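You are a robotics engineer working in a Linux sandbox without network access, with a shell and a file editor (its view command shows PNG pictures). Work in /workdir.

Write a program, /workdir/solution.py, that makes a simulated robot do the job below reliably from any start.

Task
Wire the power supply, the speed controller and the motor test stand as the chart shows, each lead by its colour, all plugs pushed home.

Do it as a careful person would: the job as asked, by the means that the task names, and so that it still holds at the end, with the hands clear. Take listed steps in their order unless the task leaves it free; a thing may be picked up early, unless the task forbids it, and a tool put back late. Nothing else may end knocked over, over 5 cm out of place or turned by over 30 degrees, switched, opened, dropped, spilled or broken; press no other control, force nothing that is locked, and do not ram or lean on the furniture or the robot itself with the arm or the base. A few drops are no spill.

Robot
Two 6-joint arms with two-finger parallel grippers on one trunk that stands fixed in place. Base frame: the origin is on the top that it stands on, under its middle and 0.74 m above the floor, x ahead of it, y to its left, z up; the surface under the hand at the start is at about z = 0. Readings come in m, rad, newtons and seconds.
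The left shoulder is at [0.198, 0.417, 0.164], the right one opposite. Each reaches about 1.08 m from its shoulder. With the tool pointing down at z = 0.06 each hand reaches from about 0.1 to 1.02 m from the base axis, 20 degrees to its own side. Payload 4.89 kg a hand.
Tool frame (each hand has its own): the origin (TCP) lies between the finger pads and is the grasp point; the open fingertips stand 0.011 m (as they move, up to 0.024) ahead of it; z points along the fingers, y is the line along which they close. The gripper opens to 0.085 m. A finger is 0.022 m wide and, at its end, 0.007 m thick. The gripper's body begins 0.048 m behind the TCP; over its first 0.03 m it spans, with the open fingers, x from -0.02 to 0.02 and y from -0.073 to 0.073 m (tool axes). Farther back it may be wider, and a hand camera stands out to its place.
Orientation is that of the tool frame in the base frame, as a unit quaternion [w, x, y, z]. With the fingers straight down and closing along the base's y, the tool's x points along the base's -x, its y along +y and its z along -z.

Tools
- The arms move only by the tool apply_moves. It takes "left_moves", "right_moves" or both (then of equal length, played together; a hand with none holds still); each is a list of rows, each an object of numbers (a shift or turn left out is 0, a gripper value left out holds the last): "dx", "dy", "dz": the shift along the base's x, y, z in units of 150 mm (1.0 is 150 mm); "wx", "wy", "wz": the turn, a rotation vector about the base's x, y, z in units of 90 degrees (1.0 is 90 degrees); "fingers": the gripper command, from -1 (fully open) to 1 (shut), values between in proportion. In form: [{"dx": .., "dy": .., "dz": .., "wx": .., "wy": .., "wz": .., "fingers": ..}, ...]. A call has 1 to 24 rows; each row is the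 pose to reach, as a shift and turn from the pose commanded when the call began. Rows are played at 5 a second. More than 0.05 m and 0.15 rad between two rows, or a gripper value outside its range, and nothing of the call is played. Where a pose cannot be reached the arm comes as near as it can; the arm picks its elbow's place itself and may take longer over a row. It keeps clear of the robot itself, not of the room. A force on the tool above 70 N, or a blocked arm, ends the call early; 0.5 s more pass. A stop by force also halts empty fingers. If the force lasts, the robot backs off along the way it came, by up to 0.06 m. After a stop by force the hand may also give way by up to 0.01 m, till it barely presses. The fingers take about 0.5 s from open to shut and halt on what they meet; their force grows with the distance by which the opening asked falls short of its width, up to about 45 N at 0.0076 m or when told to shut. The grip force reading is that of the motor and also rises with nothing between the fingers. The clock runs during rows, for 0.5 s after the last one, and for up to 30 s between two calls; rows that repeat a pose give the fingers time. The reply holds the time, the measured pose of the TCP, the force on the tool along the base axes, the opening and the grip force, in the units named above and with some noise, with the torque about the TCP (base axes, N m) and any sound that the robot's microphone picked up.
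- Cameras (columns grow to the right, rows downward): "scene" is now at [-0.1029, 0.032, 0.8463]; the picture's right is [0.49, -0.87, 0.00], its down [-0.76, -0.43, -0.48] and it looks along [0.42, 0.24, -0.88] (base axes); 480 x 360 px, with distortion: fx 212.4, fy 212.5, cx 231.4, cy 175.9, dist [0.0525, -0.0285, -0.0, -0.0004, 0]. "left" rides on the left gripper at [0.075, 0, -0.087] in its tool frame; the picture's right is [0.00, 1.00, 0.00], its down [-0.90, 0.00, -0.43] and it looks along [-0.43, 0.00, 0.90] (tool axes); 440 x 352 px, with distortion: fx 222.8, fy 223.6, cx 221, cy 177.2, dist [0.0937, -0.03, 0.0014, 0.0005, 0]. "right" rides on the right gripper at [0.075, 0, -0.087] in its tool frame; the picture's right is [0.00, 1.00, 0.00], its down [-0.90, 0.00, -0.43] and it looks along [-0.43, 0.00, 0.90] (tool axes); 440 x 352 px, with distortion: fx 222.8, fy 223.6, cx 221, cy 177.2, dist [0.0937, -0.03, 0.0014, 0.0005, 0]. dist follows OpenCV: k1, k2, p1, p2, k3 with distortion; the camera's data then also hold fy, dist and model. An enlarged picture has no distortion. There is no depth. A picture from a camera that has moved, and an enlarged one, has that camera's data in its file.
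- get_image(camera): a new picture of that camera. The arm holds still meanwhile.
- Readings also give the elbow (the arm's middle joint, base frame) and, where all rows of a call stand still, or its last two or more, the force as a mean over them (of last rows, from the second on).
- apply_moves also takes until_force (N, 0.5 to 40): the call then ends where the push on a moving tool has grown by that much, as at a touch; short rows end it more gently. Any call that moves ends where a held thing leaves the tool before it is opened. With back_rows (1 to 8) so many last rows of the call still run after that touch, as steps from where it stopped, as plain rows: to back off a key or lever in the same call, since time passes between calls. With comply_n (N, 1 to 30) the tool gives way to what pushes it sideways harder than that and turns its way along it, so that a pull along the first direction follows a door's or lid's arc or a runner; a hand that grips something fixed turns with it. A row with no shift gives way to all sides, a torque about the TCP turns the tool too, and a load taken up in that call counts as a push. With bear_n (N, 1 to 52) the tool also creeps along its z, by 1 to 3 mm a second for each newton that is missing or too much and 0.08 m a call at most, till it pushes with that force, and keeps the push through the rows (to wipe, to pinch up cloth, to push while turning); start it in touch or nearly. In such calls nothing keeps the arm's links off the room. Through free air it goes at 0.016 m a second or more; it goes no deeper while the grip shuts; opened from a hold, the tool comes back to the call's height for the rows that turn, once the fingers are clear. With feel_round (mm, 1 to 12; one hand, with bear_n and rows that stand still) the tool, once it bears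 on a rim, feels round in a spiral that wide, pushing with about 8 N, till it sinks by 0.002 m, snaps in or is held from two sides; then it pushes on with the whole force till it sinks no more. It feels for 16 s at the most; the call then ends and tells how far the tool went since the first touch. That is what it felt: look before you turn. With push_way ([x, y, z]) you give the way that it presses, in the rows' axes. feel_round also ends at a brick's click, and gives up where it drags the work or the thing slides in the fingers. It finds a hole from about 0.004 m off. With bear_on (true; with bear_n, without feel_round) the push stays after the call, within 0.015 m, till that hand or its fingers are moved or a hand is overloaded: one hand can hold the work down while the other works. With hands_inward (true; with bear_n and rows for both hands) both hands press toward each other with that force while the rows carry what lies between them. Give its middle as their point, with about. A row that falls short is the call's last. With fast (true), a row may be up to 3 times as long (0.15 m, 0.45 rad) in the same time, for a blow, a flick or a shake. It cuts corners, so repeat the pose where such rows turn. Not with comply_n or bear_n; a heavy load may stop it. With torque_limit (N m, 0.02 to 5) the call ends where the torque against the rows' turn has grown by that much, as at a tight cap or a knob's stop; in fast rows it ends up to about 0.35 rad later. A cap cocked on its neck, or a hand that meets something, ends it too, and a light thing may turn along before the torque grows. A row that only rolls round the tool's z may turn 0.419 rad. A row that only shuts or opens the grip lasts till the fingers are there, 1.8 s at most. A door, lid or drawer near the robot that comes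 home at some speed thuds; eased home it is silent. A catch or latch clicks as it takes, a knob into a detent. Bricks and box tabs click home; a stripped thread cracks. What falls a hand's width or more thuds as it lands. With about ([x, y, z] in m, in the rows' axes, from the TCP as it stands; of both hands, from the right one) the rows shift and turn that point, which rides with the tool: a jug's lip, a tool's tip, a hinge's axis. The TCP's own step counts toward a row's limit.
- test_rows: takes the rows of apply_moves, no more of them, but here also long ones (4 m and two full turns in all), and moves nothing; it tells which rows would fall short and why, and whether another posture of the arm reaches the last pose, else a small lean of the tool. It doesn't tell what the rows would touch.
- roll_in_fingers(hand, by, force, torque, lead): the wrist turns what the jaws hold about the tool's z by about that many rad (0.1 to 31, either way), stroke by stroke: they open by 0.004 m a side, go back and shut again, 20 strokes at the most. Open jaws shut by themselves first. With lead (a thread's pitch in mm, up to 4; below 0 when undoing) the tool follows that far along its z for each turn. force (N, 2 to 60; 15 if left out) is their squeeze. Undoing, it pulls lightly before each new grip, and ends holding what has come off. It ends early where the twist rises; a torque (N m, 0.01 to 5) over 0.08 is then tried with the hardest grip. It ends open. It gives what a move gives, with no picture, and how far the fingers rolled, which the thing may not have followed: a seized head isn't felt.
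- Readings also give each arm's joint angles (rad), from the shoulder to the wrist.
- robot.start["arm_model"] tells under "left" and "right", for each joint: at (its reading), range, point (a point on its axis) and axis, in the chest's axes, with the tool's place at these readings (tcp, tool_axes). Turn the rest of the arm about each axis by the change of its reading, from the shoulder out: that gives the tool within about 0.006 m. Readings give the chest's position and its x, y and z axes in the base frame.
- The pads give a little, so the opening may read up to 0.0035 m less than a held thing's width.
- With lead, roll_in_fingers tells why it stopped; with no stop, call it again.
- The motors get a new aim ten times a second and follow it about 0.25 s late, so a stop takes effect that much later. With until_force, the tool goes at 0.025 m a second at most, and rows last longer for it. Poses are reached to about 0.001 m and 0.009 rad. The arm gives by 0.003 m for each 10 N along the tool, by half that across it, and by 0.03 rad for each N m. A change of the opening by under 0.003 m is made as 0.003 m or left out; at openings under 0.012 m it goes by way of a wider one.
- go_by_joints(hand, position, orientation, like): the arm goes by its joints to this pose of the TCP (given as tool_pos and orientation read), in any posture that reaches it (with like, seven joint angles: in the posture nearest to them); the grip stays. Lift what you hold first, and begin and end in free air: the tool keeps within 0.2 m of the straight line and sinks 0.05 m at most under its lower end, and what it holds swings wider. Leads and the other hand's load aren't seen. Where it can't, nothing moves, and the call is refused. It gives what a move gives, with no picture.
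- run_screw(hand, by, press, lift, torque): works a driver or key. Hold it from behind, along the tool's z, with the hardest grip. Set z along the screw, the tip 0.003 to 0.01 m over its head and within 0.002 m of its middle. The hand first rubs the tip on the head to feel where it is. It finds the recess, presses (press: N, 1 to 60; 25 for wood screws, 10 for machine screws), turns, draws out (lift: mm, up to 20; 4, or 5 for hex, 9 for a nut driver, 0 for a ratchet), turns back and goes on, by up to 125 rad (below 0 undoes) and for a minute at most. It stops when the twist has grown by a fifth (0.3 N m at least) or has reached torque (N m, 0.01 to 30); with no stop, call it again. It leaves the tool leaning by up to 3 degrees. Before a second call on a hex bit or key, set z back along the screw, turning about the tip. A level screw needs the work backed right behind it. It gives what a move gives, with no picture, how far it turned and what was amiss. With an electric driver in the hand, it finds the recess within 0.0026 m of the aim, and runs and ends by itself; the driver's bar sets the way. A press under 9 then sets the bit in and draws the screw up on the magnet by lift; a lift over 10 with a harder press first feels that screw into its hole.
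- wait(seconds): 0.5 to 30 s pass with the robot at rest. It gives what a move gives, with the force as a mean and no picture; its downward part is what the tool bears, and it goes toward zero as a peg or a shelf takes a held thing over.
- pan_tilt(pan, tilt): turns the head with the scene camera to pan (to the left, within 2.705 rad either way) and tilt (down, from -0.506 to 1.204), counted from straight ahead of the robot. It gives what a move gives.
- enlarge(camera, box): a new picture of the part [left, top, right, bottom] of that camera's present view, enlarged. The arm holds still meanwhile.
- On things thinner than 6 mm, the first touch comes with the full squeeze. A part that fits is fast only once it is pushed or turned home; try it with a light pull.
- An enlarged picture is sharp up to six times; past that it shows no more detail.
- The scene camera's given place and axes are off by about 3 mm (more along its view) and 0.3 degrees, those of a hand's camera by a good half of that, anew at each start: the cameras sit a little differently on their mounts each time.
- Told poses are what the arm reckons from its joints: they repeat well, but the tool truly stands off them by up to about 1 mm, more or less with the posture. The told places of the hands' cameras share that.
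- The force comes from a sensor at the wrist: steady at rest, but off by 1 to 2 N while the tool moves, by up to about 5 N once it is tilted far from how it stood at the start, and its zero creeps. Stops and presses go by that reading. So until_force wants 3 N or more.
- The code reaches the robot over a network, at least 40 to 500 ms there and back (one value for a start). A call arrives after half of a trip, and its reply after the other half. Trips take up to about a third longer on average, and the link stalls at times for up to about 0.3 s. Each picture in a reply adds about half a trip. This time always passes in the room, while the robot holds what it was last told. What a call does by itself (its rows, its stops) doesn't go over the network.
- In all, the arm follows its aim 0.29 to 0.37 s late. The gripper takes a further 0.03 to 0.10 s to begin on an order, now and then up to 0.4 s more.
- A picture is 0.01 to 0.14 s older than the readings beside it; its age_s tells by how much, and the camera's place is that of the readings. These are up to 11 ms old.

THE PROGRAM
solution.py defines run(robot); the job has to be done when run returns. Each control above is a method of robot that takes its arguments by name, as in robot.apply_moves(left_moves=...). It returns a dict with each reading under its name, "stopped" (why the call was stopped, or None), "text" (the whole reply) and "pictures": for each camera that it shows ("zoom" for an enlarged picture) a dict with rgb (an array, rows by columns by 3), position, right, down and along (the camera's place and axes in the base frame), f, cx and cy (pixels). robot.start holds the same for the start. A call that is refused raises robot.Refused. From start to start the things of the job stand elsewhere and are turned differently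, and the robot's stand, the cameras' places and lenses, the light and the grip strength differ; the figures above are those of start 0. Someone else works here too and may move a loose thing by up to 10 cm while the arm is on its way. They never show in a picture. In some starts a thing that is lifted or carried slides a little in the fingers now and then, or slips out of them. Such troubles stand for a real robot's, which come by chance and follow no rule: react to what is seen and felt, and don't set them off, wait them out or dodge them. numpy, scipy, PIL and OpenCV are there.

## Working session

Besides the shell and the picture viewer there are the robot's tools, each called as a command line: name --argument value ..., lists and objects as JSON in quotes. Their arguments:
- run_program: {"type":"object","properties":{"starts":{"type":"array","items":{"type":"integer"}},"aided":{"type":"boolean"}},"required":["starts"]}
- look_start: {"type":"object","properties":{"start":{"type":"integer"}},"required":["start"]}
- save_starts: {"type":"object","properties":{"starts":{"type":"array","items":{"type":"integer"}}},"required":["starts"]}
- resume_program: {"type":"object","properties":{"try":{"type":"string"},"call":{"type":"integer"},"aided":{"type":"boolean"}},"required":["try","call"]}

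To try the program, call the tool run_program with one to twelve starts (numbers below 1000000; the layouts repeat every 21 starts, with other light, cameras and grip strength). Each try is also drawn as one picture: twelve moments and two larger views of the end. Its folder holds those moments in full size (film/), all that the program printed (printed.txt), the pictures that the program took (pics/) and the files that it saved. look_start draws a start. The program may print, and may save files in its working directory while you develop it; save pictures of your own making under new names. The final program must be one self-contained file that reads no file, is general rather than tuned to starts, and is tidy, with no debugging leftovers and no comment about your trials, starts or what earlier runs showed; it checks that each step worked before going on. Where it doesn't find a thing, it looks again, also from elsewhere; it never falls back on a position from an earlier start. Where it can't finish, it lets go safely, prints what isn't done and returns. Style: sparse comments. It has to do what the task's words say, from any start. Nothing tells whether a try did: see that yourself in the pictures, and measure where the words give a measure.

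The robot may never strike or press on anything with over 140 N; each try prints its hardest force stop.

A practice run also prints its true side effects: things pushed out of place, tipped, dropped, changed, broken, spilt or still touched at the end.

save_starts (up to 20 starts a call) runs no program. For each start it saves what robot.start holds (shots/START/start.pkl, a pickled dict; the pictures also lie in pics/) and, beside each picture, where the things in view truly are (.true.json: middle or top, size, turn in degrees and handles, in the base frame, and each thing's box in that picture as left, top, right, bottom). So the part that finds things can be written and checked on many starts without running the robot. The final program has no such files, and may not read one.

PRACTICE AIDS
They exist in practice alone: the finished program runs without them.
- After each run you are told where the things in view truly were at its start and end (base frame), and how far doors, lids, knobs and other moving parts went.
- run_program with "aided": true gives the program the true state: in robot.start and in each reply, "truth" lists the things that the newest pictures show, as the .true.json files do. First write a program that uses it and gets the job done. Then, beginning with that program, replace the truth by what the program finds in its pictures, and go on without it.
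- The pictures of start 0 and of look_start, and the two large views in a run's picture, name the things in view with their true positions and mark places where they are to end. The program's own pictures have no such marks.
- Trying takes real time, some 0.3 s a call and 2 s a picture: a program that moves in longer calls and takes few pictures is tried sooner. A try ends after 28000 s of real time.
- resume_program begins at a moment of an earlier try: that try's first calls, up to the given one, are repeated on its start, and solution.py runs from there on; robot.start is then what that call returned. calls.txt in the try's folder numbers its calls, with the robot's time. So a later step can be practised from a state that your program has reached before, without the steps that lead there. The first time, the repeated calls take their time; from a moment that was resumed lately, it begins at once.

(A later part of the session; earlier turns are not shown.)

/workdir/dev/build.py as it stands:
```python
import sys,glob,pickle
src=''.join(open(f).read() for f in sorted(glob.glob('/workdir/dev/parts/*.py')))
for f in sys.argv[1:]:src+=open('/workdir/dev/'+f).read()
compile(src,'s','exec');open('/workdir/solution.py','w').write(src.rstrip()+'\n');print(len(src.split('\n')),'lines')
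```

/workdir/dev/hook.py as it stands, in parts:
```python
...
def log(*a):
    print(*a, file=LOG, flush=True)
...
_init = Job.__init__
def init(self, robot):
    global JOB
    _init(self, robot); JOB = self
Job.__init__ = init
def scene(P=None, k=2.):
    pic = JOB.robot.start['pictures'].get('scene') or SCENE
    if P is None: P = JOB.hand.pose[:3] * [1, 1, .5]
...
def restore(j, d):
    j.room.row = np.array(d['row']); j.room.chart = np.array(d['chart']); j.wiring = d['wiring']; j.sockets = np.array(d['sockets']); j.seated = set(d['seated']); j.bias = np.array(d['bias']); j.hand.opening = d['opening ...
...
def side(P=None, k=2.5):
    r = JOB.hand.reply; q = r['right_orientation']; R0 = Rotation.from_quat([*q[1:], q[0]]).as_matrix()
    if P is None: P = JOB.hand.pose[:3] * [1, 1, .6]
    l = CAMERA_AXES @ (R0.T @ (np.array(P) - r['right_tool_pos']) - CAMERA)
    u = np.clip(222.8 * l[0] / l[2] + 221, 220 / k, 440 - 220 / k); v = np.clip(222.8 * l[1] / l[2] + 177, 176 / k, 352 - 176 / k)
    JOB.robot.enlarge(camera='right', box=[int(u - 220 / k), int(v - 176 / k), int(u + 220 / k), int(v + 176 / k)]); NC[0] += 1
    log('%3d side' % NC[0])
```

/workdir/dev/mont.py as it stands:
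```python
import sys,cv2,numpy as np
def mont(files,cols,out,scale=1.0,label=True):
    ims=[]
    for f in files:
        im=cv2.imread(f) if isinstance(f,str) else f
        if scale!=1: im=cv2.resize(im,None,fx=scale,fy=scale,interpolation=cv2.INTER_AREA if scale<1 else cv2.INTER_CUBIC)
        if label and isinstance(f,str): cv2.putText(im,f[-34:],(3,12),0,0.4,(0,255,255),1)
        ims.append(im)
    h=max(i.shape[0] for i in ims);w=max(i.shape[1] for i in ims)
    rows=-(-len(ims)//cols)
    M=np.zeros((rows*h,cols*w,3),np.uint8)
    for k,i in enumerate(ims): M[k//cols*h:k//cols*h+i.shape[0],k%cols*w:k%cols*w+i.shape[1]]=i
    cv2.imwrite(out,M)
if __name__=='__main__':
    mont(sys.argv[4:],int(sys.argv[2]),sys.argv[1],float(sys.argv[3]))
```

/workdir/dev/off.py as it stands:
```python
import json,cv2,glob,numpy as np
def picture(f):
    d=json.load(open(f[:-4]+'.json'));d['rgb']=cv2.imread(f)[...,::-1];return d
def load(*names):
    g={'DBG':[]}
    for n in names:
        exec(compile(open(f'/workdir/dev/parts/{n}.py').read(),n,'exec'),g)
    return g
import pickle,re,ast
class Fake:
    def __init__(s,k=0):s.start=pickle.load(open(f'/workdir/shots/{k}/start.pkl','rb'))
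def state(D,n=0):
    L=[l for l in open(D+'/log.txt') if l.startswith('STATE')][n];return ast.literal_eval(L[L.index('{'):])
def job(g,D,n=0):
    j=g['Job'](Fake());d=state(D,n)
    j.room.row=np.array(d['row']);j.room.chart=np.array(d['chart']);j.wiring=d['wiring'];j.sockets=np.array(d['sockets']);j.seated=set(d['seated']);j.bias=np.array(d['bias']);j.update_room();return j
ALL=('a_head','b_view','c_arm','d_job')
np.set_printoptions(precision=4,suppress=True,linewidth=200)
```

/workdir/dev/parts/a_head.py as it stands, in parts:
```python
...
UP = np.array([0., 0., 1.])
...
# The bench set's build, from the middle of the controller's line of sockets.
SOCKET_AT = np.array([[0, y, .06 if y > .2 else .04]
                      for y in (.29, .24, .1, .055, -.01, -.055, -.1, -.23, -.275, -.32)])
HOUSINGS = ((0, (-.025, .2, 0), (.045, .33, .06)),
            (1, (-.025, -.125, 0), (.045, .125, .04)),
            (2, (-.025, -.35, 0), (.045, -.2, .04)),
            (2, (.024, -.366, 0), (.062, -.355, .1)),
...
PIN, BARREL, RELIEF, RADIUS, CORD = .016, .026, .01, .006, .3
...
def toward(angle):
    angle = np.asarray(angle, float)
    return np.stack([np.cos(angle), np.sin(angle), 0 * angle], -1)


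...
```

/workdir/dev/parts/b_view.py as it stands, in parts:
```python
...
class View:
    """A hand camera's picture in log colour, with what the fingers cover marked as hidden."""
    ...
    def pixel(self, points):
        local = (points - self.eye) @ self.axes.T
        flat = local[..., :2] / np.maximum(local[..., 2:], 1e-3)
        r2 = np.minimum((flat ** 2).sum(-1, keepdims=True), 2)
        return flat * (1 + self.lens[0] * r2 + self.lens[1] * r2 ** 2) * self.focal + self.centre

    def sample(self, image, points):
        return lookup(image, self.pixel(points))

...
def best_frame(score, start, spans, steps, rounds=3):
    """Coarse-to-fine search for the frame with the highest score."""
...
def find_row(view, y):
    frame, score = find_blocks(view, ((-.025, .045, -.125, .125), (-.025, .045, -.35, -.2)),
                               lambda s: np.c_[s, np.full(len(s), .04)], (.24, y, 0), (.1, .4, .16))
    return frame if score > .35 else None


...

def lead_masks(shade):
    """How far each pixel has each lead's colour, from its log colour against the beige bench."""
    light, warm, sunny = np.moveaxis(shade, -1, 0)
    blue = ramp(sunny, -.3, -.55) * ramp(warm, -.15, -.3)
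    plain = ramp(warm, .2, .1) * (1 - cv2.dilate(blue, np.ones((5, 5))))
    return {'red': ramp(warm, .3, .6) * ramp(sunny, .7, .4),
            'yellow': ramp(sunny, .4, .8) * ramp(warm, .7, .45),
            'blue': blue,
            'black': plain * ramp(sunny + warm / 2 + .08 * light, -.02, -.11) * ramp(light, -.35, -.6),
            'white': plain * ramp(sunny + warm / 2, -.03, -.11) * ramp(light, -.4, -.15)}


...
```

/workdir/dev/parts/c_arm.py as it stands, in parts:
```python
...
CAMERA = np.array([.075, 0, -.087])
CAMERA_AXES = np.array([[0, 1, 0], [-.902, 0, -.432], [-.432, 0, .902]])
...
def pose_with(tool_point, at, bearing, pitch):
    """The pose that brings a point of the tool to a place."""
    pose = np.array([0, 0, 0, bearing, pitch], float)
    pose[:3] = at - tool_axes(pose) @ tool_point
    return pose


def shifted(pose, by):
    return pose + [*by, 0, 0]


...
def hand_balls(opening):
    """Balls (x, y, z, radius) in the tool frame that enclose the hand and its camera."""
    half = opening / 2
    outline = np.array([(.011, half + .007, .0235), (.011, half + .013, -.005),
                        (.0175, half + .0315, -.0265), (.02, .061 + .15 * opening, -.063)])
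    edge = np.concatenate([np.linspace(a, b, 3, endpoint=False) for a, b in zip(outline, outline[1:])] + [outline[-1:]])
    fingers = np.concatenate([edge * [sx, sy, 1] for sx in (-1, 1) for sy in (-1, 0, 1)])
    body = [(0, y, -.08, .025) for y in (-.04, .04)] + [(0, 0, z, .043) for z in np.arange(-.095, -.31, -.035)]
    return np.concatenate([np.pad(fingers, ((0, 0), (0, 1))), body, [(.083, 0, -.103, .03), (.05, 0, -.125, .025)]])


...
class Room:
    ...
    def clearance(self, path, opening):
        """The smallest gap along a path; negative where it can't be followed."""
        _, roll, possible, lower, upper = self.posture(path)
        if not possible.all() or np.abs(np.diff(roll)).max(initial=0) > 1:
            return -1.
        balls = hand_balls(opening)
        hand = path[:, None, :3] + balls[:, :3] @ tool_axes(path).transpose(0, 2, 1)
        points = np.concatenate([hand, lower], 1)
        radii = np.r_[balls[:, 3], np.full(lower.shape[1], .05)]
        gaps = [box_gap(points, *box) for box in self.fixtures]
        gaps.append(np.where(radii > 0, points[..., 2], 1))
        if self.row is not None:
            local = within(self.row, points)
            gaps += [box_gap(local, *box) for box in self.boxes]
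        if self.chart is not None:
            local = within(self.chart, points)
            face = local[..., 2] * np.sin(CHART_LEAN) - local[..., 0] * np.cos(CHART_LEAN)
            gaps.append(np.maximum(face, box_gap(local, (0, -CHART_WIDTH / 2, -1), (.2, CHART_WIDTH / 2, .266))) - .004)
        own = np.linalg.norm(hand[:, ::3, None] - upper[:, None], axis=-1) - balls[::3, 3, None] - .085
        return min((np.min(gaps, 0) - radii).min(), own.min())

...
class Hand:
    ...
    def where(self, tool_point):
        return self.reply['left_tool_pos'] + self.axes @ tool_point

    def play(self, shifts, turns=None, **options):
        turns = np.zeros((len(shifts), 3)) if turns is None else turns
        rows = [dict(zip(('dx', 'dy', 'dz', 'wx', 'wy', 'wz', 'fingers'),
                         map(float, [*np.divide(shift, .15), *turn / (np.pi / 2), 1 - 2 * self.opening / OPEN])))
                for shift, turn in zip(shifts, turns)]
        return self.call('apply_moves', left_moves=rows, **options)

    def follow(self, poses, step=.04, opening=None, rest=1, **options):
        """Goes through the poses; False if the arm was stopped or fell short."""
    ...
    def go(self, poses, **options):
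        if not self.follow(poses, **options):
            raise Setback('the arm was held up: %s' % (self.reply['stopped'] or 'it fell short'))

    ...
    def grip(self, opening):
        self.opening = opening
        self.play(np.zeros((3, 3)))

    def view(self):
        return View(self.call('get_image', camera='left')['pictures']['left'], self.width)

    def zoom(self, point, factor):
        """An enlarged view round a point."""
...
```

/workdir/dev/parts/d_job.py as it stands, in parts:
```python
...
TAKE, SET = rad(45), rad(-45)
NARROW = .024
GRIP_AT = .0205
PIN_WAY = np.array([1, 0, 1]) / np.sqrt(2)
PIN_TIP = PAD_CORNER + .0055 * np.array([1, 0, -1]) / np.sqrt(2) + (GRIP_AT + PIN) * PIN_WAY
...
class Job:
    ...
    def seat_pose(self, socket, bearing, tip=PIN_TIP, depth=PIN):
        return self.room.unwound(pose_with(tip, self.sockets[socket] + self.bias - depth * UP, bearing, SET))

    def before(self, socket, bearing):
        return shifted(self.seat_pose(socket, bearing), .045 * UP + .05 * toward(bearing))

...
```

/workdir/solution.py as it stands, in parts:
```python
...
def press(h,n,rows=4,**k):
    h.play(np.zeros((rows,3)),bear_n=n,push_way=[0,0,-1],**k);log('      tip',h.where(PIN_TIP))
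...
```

View /tmp/m.png

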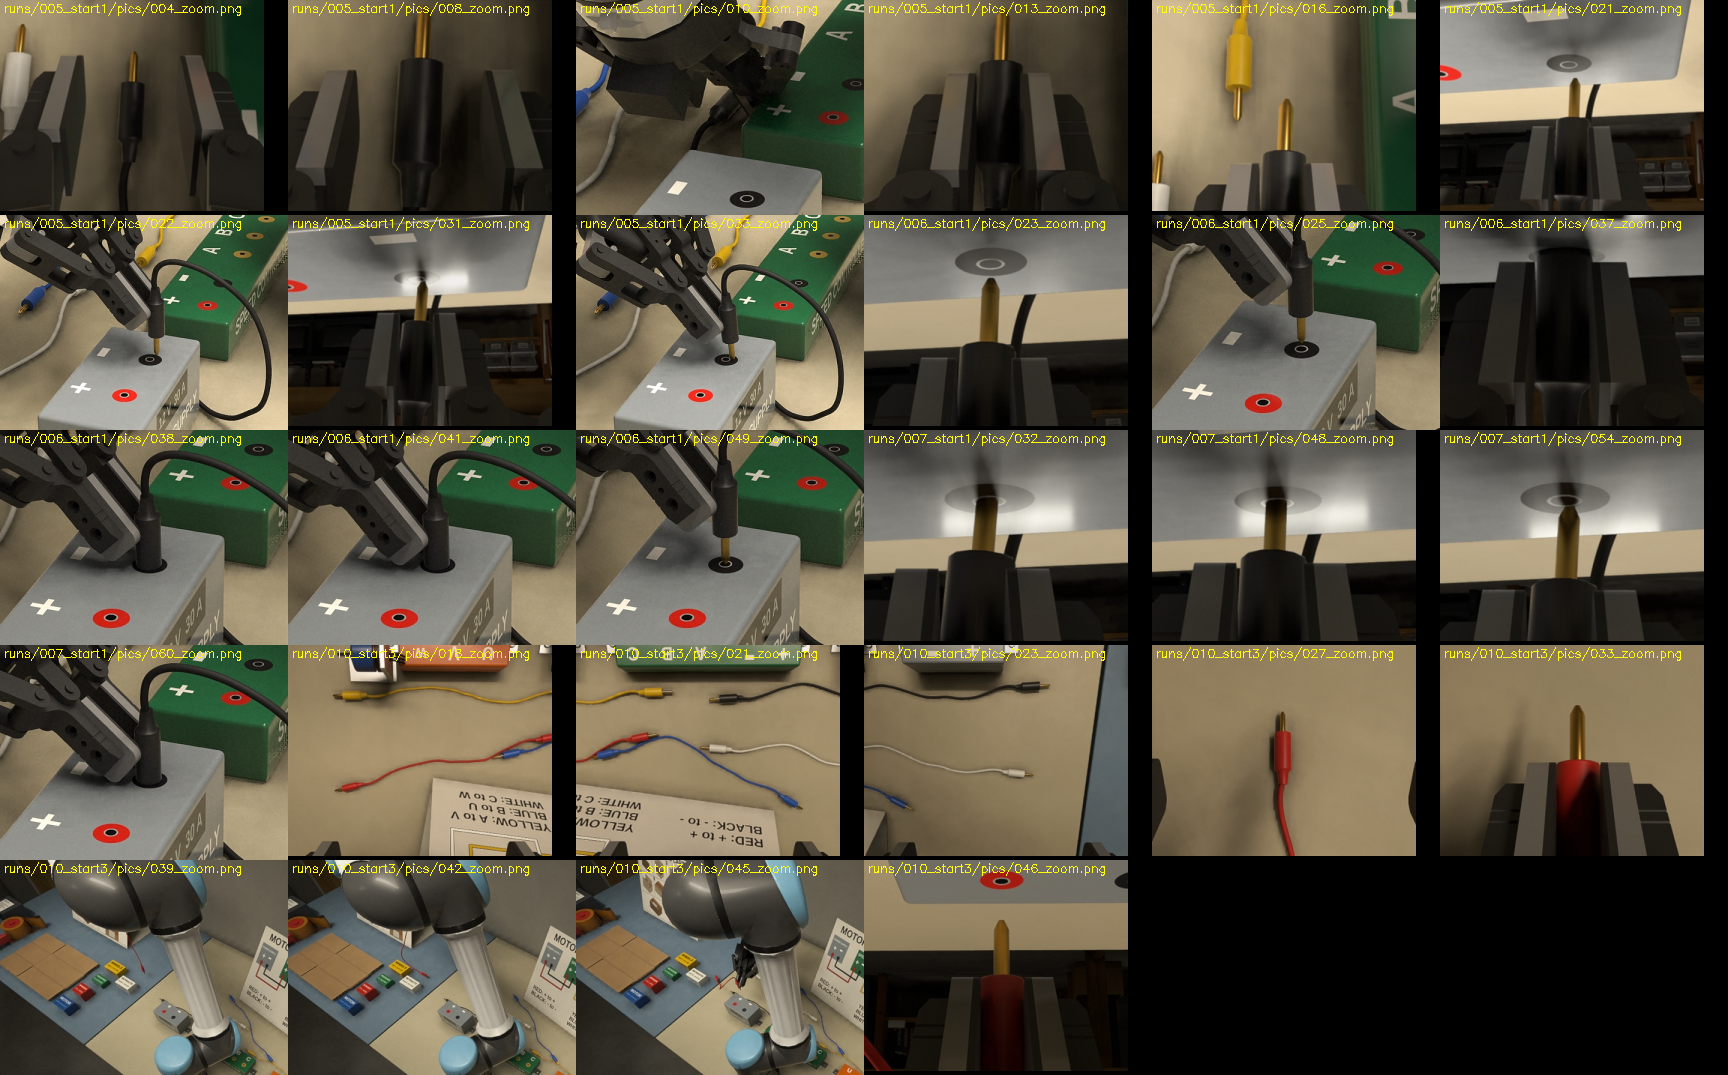

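```bash
cd /workdir/dev; cat > t_hold.py <<'E'
from off import *
g=load(*ALL);globals().update(g)
def plug_outline():
    """Points (along, across, toward the camera) on the outline of a held plug, from its tip, with their normals."""
    tip = [(0, s, .0008, 1, 0) for s in np.linspace(-.0005, .0005, 4)]
    cone = [(-a, s * (.00085 + .38 * a), 0, .36, s * .93) for a in np.linspace(.0005, .0026, 5) for s in (-1, 1)]
    pin = [(-a, s * .002, 0, 0, s) for a in np.linspace(.004, .012, 5) for s in (-1, 1)]
    front = [(-PIN, s * .0058 * np.sin(a), .0058 * np.cos(a), 1, 0) for a in np.linspace(.1, 1, 5) for s in (-1, 1)]
    sides = [(-PIN - a, s * RADIUS, 0, 0, s) for a in (.001, .002) for s in (-1, 1)]
    rows = np.array(tip + cone + pin + front + sides)
    return rows[:, :3], np.pad(rows[:, 3:], ((0, 0), (0, 1)))
AX=np.array([PIN_WAY,[0,1,0],np.array([1,0,-1])/np.sqrt(2)])
def held(frames,pts):
    frames=np.atleast_2d(frames)
    R=Rotation.from_rotvec(np.c_[0*frames[:,0],frames[:,2],frames[:,3]]).as_matrix()
    arm=GRIP_AT+PIN-.007
    p=(pts+[arm,0,0])@R.transpose(0,2,1)-[arm,0,0]+np.c_[frames[:,:2],0*frames[:,0]][:,None]
    return PIN_TIP+p@AX
def fit(view,pos,axes,tilt=.0):
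    P,N=plug_outline()
    im=cv2.GaussianBlur(view.colour,(0,0),1.)
    def score(fr):
        d=view.sample(im,pos+held(fr,P+.0003*N)@axes.T)-view.sample(im,pos+held(fr,P-.0003*N)@axes.T)
        return np.sqrt(np.minimum(np.linalg.norm(d,axis=-1),.8)).mean(1)
    f,s=best_frame(score,np.zeros(4),(.009,.003,tilt,.12),(.0004,.0004,.1,.04))
    return f,s
ims=[]
R='/workdir/runs/'
for f in ['011_start3/pics/034','011_start3/pics/044','011_start3/pics/048','011_start3/pics/054','010_start3/pics/033','010_start3/pics/046','005_start1/pics/016','005_start1/pics/021','006_start1/pics/023','007_start1/pics/054','005_start1/pics/031','011_start3/pics/028']:
    p=picture(R+f+'_zoom.png');v=View(p,.012)
    CA=CAMERA_AXES/np.linalg.norm(CAMERA_AXES,axis=1)[:,None]
    axes=v.axes.T@CA;pos=v.eye-axes@CAMERA
    for t in (0,.3):
        fr,s=fit(v,pos,axes,t);print(f,t,(fr*[1e3,1e3,57,57]).round(1),round(s,2),v.pixel(pos+held(fr,np.zeros((1,3)))[0]@axes.T).round(1))
    im=cv2.resize(np.ascontiguousarray(p['rgb'][...,::-1]),None,fx=2,fy=2,interpolation=cv2.INTER_CUBIC)
    px=v.pixel(pos+held(fr,plug_outline()[0])[0]@axes.T)
    for u in px:cv2.circle(im,tuple(np.int32((u+.5)*2)),1,(0,255,0),-1)
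    c=np.int32(px.mean(0)*2);c=np.clip(c,200,np.array(im.shape[1::-1])-200);ims.append(im[c[1]-200:c[1]+200,c[0]-150:c[0]+150].copy())
from mont import mont
mont(ims,6,'/tmp/m.png')
E
time python3 t_hold.py
```

```text
011_start3/pics/034 0 [-0.3  1.2  0.   1. ] 0.86 [[230.4 177.5]]
011_start3/pics/034 0.3 [-0.3  1.2  0.6  1. ] 0.86 [[230.4 178.2]]
011_start3/pics/044 0 [-0.2  1.3  0.   0.5] 0.87 [[229.8 177.1]]
011_start3/pics/044 0.3 [-0.2  1.3  0.6  0.5] 0.87 [[229.8 177.9]]
011_start3/pics/048 0 [-0.1  1.6  0.  -0.5] 0.85 [[227.9 176.6]]
011_start3/pics/048 0.3 [-0.1  1.6  0.  -0.5] 0.85 [[227.9 176.6]]
011_start3/pics/054 0 [-0.6  1.5  0.   0. ] 0.85 [[229.  179.2]]
011_start3/pics/054 0.3 [-0.5  1.6  0.6 -0.3] 0.85 [[228.7 179.7]]
010_start3/pics/033 0 [-3.1  1.6  0.  -0.8] 0.87 [[227.9 102.9]]
010_start3/pics/033 0.3 [-3.1  1.6  0.6 -0.8] 0.87 [[227.9 103.4]]
010_start3/pics/046 0 [-3.   1.9  0.  -1.3] 0.84 [[227.7 102.3]]
010_start3/pics/046 0.3 [-2.9  1.8 -1.3 -1. ] 0.85 [[228.3 100.6]]
005_start1/pics/016 0 [-0.9 -0.8  0.   2.8] 0.69 [[223.9 165.2]]
005_start1/pics/016 0.3 [-0.7 -0.3  2.5  1.8] 0.72 [[223.9 167.2]]
005_start1/pics/021 0 [-0.8 -0.5  0.   2.5] 0.79 [[225.3 130.4]]
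005_start1/pics/021 0.3 [-0.6 -0.5  1.9  2.5] 0.81 [[225.  131.2]]
006_start1/pics/023 0 [-0.8 -0.5  0.   2.8] 0.86 [[212.1 106.2]]
006_start1/pics/023 0.3 [-0.5 -0.3  1.3  2.3] 0.87 [[211.8 105.8]]
007_start1/pics/054 0 [-2.   0.1  0.   2. ] 0.77 [[215.4 116.7]]
007_start1/pics/054 0.3 [-1.8 -0.4  5.7  3.3] 0.83 [[216.7 126.1]]
005_start1/pics/031 0 [-6.3 -0.6  0.   4.3] 0.72 [[224.9 107.5]]
005_start1/pics/031 0.3 [-6.4 -0.6  5.7  4.3] 0.78 [[224.7 113.2]]
011_start3/pics/028 0 [-9.4  3.2  0.  10.1] 0.52 [[246.1 119.1]]
011_start3/pics/028 0.3 [-9.   3.5 23.4  6.8] 0.54 [[237.7 140. ]]
real	0m5.767s
user	0m5.365s
sys	0m0.528s
```

View /tmp/m.png

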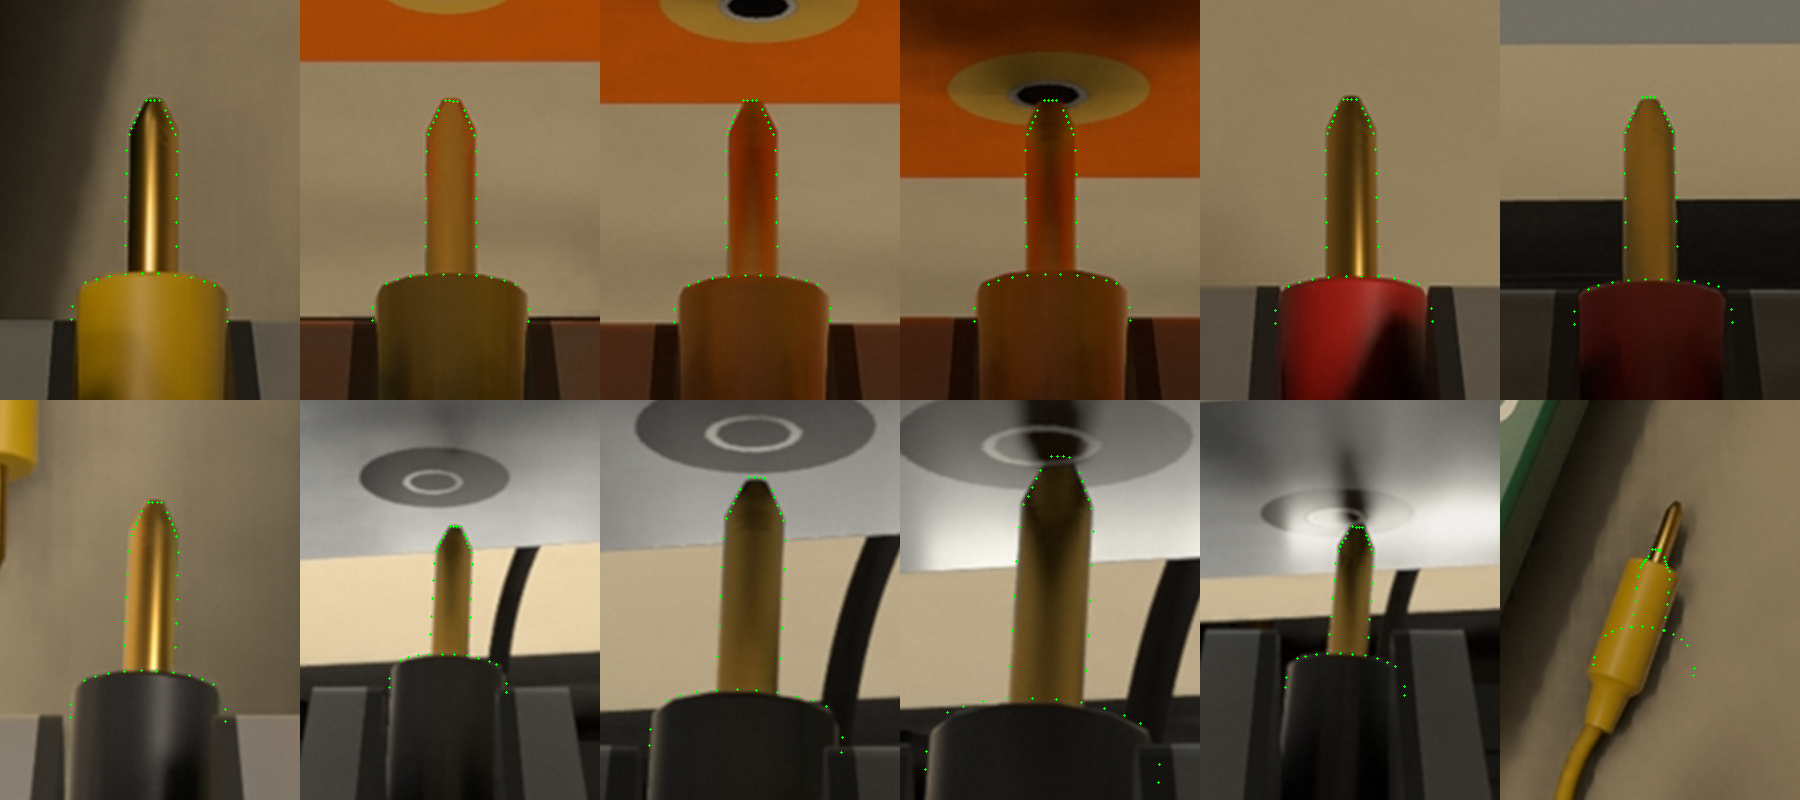

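```bash
cd /workdir/dev; python3 - <<'E'
import re
def sub(f,a,b):
    s=open(f).read();assert s.count(a)==1,(f,a,s.count(a));open(f,'w').write(s.replace(a,b))
A='parts/a_head.py';B='parts/b_view.py';C='parts/c_arm.py';D='parts/d_job.py'
sub(A,".06 if y > .2 else .04]",".06 if y > .2 else .035]")
sub(A,"(.045, .125, .04)","(.045, .125, .035)")
sub(A,"(.045, -.2, .04)","(.045, -.2, .035)")
sub(B,"np.full(len(s), .04)","np.full(len(s), .035)")
sub(B,'''def lead_masks(shade):''','''def find_ring(view, socket, across):
    """A socket's middle from a low view, which tells how high it is and how far across."""
    rays = toward(np.linspace(0, 2 * np.pi, 32, endpoint=False))
    image = cv2.GaussianBlur(view.colour, (0, 0), .8)

    def score(shifts):
        middles = (socket + shifts @ [across, UP])[:, None]
        total = 0
        for inner, outer, weight in ((.0074, .0086, .6), (.0017, .0027, .4)):
            step = view.sample(image, middles + inner * rays) - view.sample(image, middles + outer * rays)
            total += weight * np.sqrt(np.minimum(np.linalg.norm(step, axis=-1), .5)).mean(1)
        return total

    shift, best = best_frame(score, np.zeros(2), (.008, .007), (.0004, .0002), 2)
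    return socket + shift @ [across, UP], best


def find_held(view, tip, axes):
    """The tip and tilt of a held plug, fitted to its outline from where it should be.

    The rows of `axes` run along the pin, across it and toward the camera's side.
    """
    both = (-1, 1)
    outline = np.array([(0, s, .0008, 1, 0, 0) for s in np.linspace(-.0005, .0005, 4)]
                       + [(-a, s * (.0009 + .42 * a), 0, .4, s * .92, 0) for a in np.linspace(.0004, .0023, 5) for s in both]
                       + [(-a, s * .002, 0, 0, s, 0) for a in np.linspace(.004, .012, 5) for s in both]
                       + [(-PIN, s * .0056 * np.sin(a), .0056 * np.cos(a), 1, 0, 0)
                          for a in np.linspace(.1, 1, 5) for s in both])
    image = cv2.GaussianBlur(view.colour, (0, 0), 1)

    def posed(frames, points):
        tilt = Rotation.from_rotvec(np.pad(frames[:, 2:], ((0, 0), (1, 0)))).as_matrix()
        return tip + (points @ tilt.transpose(0, 2, 1) + np.pad(frames[:, None, :2], ((0, 0), (0, 0), (0, 1)))) @ axes

    def score(frames):
        inside, outside = (view.sample(image, posed(frames, outline[:, :3] + s * .0003 * outline[:, 3:])) for s in both)
        return np.sqrt(np.minimum(np.linalg.norm(inside - outside, axis=-1), .8)).mean(1)

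    frame, best = best_frame(score, np.zeros(4), (.012, .005, .3, .12), (.0004, .0004, .15, .06))
    return posed(frame[None], np.zeros((1, 3)))[0, 0], frame, best


def lead_masks(shade):''')
sub(C,'''    edge = np.concatenate([np.linspace(a, b, 3, endpoint=False) for a, b in zip(outline, outline[1:])] + [outline[-1:]])
    fingers = np.concatenate([edge * [sx, sy, 1] for sx in (-1, 1) for sy in (-1, 0, 1)])''','''    edge = np.concatenate([np.linspace(a, b, 5, endpoint=False) for a, b in zip(outline, outline[1:])] + [outline[-1:]])
    fingers = np.concatenate([edge * [sx, sy, 1] for sx, sy in product((-1, -.4, .3, 1), (-1, 0, 1))
                              if sy or abs(sx) == 1])''')
sub(C,"hand[:, ::3, None] - upper[:, None], axis=-1) - balls[::3, 3, None] - .085","hand[:, few, None] - upper[:, None], axis=-1) - balls[few, 3, None] - .085")
sub(C,"        own = np.linalg","        few = (balls[:, 3] > 0) | (np.arange(len(balls)) % 7 == 0)\n        own = np.linalg")
sub(C,'''    def view(self):''','''    def press(self, force, rows=4, **options):
        self.play(np.zeros((rows, 3)), bear_n=force, push_way=[0, 0, -1], **options)

    def view(self):''')
E
cat > x3.py <<'E'
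PIN_AXES=np.array([PIN_WAY,[0,1,0],np.array([1,0,-1])/np.sqrt(2)])
def sight(j,s,b):
    h=j.hand;v=h.zoom(h.where(PIN_TIP),4)
    tip,fr,sc=find_held(v,h.where(PIN_TIP),PIN_AXES@h.axes.T);ring,rs=find_ring(v,j.sockets[s],toward(b+np.pi/2))
    tip=h.axes.T@(tip-h.reply['left_tool_pos'])
    log('   held',(fr*[1e3,1e3,57,57]).round(1),round(sc,2),'ring',((ring-j.sockets[s])*1e3).round(2),round(rs,2));return tip,ring
def run(robot):
    j=Job(robot) if 'arm_model' in robot.start else None;h=j.hand
    d={'row': [0.22357, 0.39045, 0.00117], 'chart': [0.4607, 0.3015, -0.1511], 'wiring': {'black': (1, 3), 'red': (0, 2), 'blue': (5, 7), 'white': (6, 9), 'yellow': (4, 8)}, 'seated':[], 'bias':[0,0,0],'opening':0.,'sockets':SOCK}
    restore(j,d);j.sockets[2:,2]=.035;j.sockets[2:,0]-=.0008
    s=8;b=j.room.row[2];depth=0
    def off(tip,ring,t):log('      ',t,((h.where(tip)-ring)*1e3).round(2))
    for k in range(5):
        h.go([j.seat_pose(s,b,depth=-.014)],step=.015,rest=2)
        tip,ring=sight(j,s,b);line=(tip-CAMERA)/np.linalg.norm(tip-CAMERA);tip=tip+depth*line
        p=pose_with(tip,ring+.004*UP,b,SET);h.go([p],step=.004,rest=2);off(tip,ring,'above')
        if k%2==0:h.press(7,5)
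        else:h.follow([shifted(p,-.012*UP)],step=.0012,until_force=5,rest=0)
        off(tip,ring,'touch');h.zoom(h.where(PIN_TIP),4)
        z=(h.where(tip)-ring)[2]
        if z<-.003:
            if k>=2:break
        else:depth+=z/-(h.axes@line)[2]
        log('   depth',depth)
    for n in(12,17,22):
        h.press(n);off(tip,ring,'press')
    h.zoom(h.where(PIN_TIP),4);h.play([[0,0,.004]]*2);h.grip(NARROW);p=h.pose;h.go([shifted(p,.03*toward(b)+.008*UP),j.before(s,b)],step=.02);side()
E
python3 - <<'E'
import sys;sys.path.insert(0,'/workdir/dev')
from off import *
d=state('/workdir/runs/011_start3',0)
open('/workdir/dev/x3.py','a').write('SOCK=%r\n'%d['sockets'])
E
python3 build.py hook.py x3.py; grep -n "arm_model\|robot.start" /workdir/solution.py; cat /workdir/runs/007_start1/solution.py | grep -n "robot.start"
```

```text
832 lines
467:        self.reply = robot.start
543:        whole = self.robot.start['pictures']['left']
572:        shoulder = np.add(robot.start['chest position'], robot.start['arm_model']['left']['point'][0])
781:    pic = JOB.robot.start['pictures'].get('scene') or SCENE
811:    j=Job(robot) if 'arm_model' in robot.start else None;h=j.hand
21:        s.r=robot;s.last=robot.start;s.st={};s.cmd={}
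```

```bash
cd /workdir/dev; python3 - <<'E'
s=open('hook.py').read()
s=s.replace("""    global JOB
    _init(self, robot); JOB = self""","""    global JOB
    st = robot.start
    if 'arm_model' not in st: st['arm_model'] = {'left': {'point': [[.06, .42, 0]]}}
    if 'left' not in (st.get('pictures') or {}): st['pictures'] = {'left': dict(rgb=np.zeros((352, 440, 3)), f=222.8, cx=221., cy=177.)}
    _init(self, robot); JOB = self""")
open('hook.py','w').write(s)
s=open('x3.py').read().replace("Job(robot) if 'arm_model' in robot.start else None","Job(robot)");open('x3.py','w').write(s)
E
python3 build.py hook.py x3.py; python3 - <<'E'
import pickle
for k in range(0,40,3):
    s=pickle.load(open(f'/workdir/shots/{k}/start.pkl','rb'));p=s['pictures']['left'];print(k,p['rgb'].shape,p['f'],p['cx'],p['cy'],s['arm_model']['left']['point'][0],s['chest position'])
E
```

```text
835 lines
0 (352, 440, 3) 222.8 221.0 177.2 [0.06, 0.42, 0.0] [0.0, 0.0001, 0.164]
3 (352, 440, 3) 222.8 221.0 177.2 [0.06, 0.42, 0.0] [-0.0001, -0.0, 0.1639]
6 (352, 440, 3) 222.8 221.0 177.2 [0.06, 0.42, 0.0] [-0.0001, -0.0002, 0.164]
9 (352, 440, 3) 222.8 221.0 177.2 [0.06, 0.42, 0.0] [-0.0002, -0.0002, 0.1641]
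12 (352, 440, 3) 222.8 221.0 177.2 [0.06, 0.42, 0.0] [0.0, -0.0, 0.164]
15 (352, 440, 3) 222.8 221.0 177.2 [0.06, 0.42, 0.0] [0.0, 0.0, 0.164]
18 (352, 440, 3) 222.8 221.0 177.2 [0.06, 0.42, 0.0] [0.0001, 0.0001, 0.1638]
21 (352, 440, 3) 222.8 221.0 177.2 [0.06, 0.42, 0.0] [0.0001, 0.0001, 0.1639]
24 (352, 440, 3) 222.8 221.0 177.2 [0.06, 0.42, 0.0] [0.0002, 0.0001, 0.1639]
27 (352, 440, 3) 222.8 221.0 177.2 [0.06, 0.42, 0.0] [0.0001, -0.0, 0.1641]
30 (352, 440, 3) 222.8 221.0 177.2 [0.06, 0.42, 0.0] [-0.0001, 0.0, 0.1641]
33 (352, 440, 3) 222.8 221.0 177.2 [0.06, 0.42, 0.0] [-0.0, 0.0002, 0.1641]
36 (352, 440, 3) 222.8 221.0 177.2 [0.06, 0.42, 0.0] [-0.0, -0.0, 0.164]
39 (352, 440, 3) 222.8 221.0 177.2 [0.06, 0.42, 0.0] [-0.0, 0.0001, 0.1638]
```

resume_program --try "011_start3" --call 33 --aided true

```text
start 3: the program ran to its end; ended at 90 s after 23 calls; force stops 0; side effects: none; picture: runs/012_start3/film.png
truly, at the start (base frame, m): red test lead middle [0.405, 0.114, 0.003]; red banana plug middle [0.363, 0.283, 0.006], turned 11.0 degrees; red banana plug middle [0.448, -0.054, 0.006], turned -167.0 degrees; black test lead middle [0.298, 0.591, 0.003]; black banana plug middle [0.289, 0.764, 0.006], turned 4.0 degrees; black banana plug middle [0.307, 0.417, 0.006], turned 5.0 degrees; yellow test lead middle [0.301, 0.137, 0.003]; blue test lead middle [0.403, 0.381, 0.003]; blue banana plug middle [0.391, 0.217, 0.006], turned 18.0 degrees; white test lead middle [0.399, 0.574, 0.003]; white banana plug middle [0.422, 0.747, 0.006], turned -6.0 degrees; white banana plug middle [0.381, 0.402, 0.006], turned -2.0 degrees; wiring chart middle [0.556, 0.287, 0.133], turned -98.0 degrees; retract box middle [0.255, 0.955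, 0.016], turned -90.0 degrees; spinner box middle [0.115, 1.07, 0.021], turned -90.0 degrees; receiver box middle [0.205, 1.07, 0.012], turned -90.0 degrees
truly, at the end (base frame, m): red test lead middle [0.406, 0.115, 0.003]; red banana plug middle [0.362, 0.283, 0.006], turned 15.0 degrees; red banana plug middle [0.448, -0.054, 0.006], turned 17.0 degrees; black test lead middle [0.298, 0.591, 0.003]; black banana plug middle [0.289, 0.764, 0.006], turned 4.0 degrees; black banana plug middle [0.307, 0.417, 0.006], turned 5.0 degrees; yellow test lead middle [0.281, 0.043, 0.04]; yellow banana plug middle [0.225, 0.115, 0.046], turned -171.0 degrees; yellow banana plug middle [0.414, -0.045, 0.006], turned -130.0 degrees; blue test lead middle [0.401, 0.383, 0.003]; blue banana plug middle [0.475, 0.538, 0.006], turned 147.0 degrees; blue banana plug middle [0.392, 0.221, 0.006], turned 17.0 degrees; white test lead middle [0.399, 0.574, 0.003]; white banana plug middle [0.422, 0.747, 0.006], turned -6.0 degrees; white banana plug middle [0.381, 0.402, 0.006], turned -2.0 degrees; wiring chart middle [0.565, 0.287, 0.133], turned -97.0 degrees
```

```bash
cd /workdir; cut -c1-220 runs/012_start3/log.txt; python3 dev/mont.py /tmp/m.png 4 1 $(ls runs/012_start3/pics/*zoom.png | tail -8)
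```

```text
  1 run mv6 11s t64.2 p[0.2421 0.1147 0.0943] 0/-45 j6 -2.83 F[ 2.1 -0.6 -2.4] T[ 0.    0.42 -0.05] w0.0119 g42  
  2 run enlarge 2s 
   held [-0.9  2.4  2.8  1.1] 0.88 ring [ 0.   -2.8  -1.07] 0.71
  3 run mv5 13s t66.5 p[0.2416 0.1155 0.0819] 0/-45 j6 -2.83 F[ 1.6 -0.5 -1.9] T[-0.01  0.31 -0.03] w0.0119 g42  
       above [0.   0.74 3.49]
  4 run mv5 10s t68.3 p[0.2419 0.1152 0.0803] 0/-45 j6 -2.83 F[2.3 1.3 6.2] T[ 0.09  0.45 -0.08] w0.0119 g42  
       touch [0.02 0.63 2.  ]
  5 run enlarge 1s 
   depth 0.005493466086342335
  6 run mv3 8s t69.8 p[0.2414 0.1155 0.0921] 0/-45 j6 -2.84 F[ 2.1 -0.4 -2.8] T[-0.03  0.46 -0.03] w0.0119 g42  
  7 run enlarge 2s 
   held [-1.3  2.4  2.8  0.4] 0.88 ring [ 0.   -2.8  -0.73] 0.71
  8 run mv5 11s t72.1 p[0.2469 0.1143 0.0848] 0/-45 j6 -2.84 F[ 1.7 -0.2 -2.3] T[-0.05  0.37  0.01] w0.0119 g42  
       above [ 0.02 -0.51  4.53]
  9 run mv11 16s t75.0 p[0.246  0.1148 0.0742] 0/-45 j6 -2.84 F[ 1.8  0.3 -5.5] T[-0.08  0.34  0.05] w0.0119 g42 stopped in row 11 (left hand): the force on the tool changed by as much as was asked; the commanded pose no
       touch [-0.79 -0.02 -6.12]
 10 run enlarge 2s 
   depth 0.005493466086342335
 11 run mv4 8s t76.7 p[0.242  0.1154 0.0955] 0/-45 j6 -2.84 F[ 2.3 -0.4 -2.7] T[-0.02  0.47 -0.03] w0.0119 g42  
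 12 run enlarge 1s 
   held [-1.   2.5  2.8  0.8] 0.88 ring [ 0.   -2.93 -0.87] 0.71
 13 run mv6 11s t79.1 p[0.247  0.1145 0.0841] 0/-45 j6 -2.84 F[ 1.9 -0.4 -1.7] T[-0.02  0.34 -0.03] w0.0119 g42  
       above [ 0.22 -0.28  3.64]
 14 run mv5 8s t80.9 p[0.247  0.1146 0.0755] 0/-45 j6 -2.84 F[1.6 0.7 2.1] T[-0.05  0.52  0.01] w0.0119 g42  
       touch [ 0.01 -0.18 -4.85]
 15 run enlarge 1s 
 16 run mv4 7s t82.6 p[0.247  0.1146 0.0711] -0/-45 j6 -2.84 F[1.2 0.  2.9] T[-0.02  0.52 -0.02] w0.0119 g41  
       press [-0.08 -0.07 -9.21]
 17 run mv4 7s t84.1 p[0.247  0.1148 0.0687] -0/-46 j6 -2.84 F[-1.   0.1 14.4] T[ 0.02  0.68 -0.05] w0.0119 g42  
       press [ -0.41   0.13 -11.44]
 18 run mv4 7s t85.6 p[0.2468 0.1147 0.0642] -0/-46 j6 -2.84 F[-1.4  0.4 10.5] T[ 0.01  0.65 -0.03] w0.0116 g42  heard: snap
       press [ -0.49   0.03 -16.  ]
 19 run enlarge 1s 
 20 run mv2 4s t86.9 p[0.2465 0.1147 0.0643] -0/-45 j6 -2.84 F[ 0.3 -0.5 -1.2] T[ 0.02  0.41 -0.06] w0.0116 g42  
 21 run mv3 4s t88.5 p[0.2464 0.1147 0.0644] -0/-45 j6 -2.83 F[ 1.3 -0.7 -2.1] T[ 0.02  0.33 -0.06] w0.0235 g0  
 22 run mv5 4s t90.2 p[0.2926 0.1154 0.1098] 0/-45 j6 -2.87 F[ 1.8 -0.4 -2.2] T[-0.03  0.39 -0.03] w0.0235 g0  
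 23 side
```

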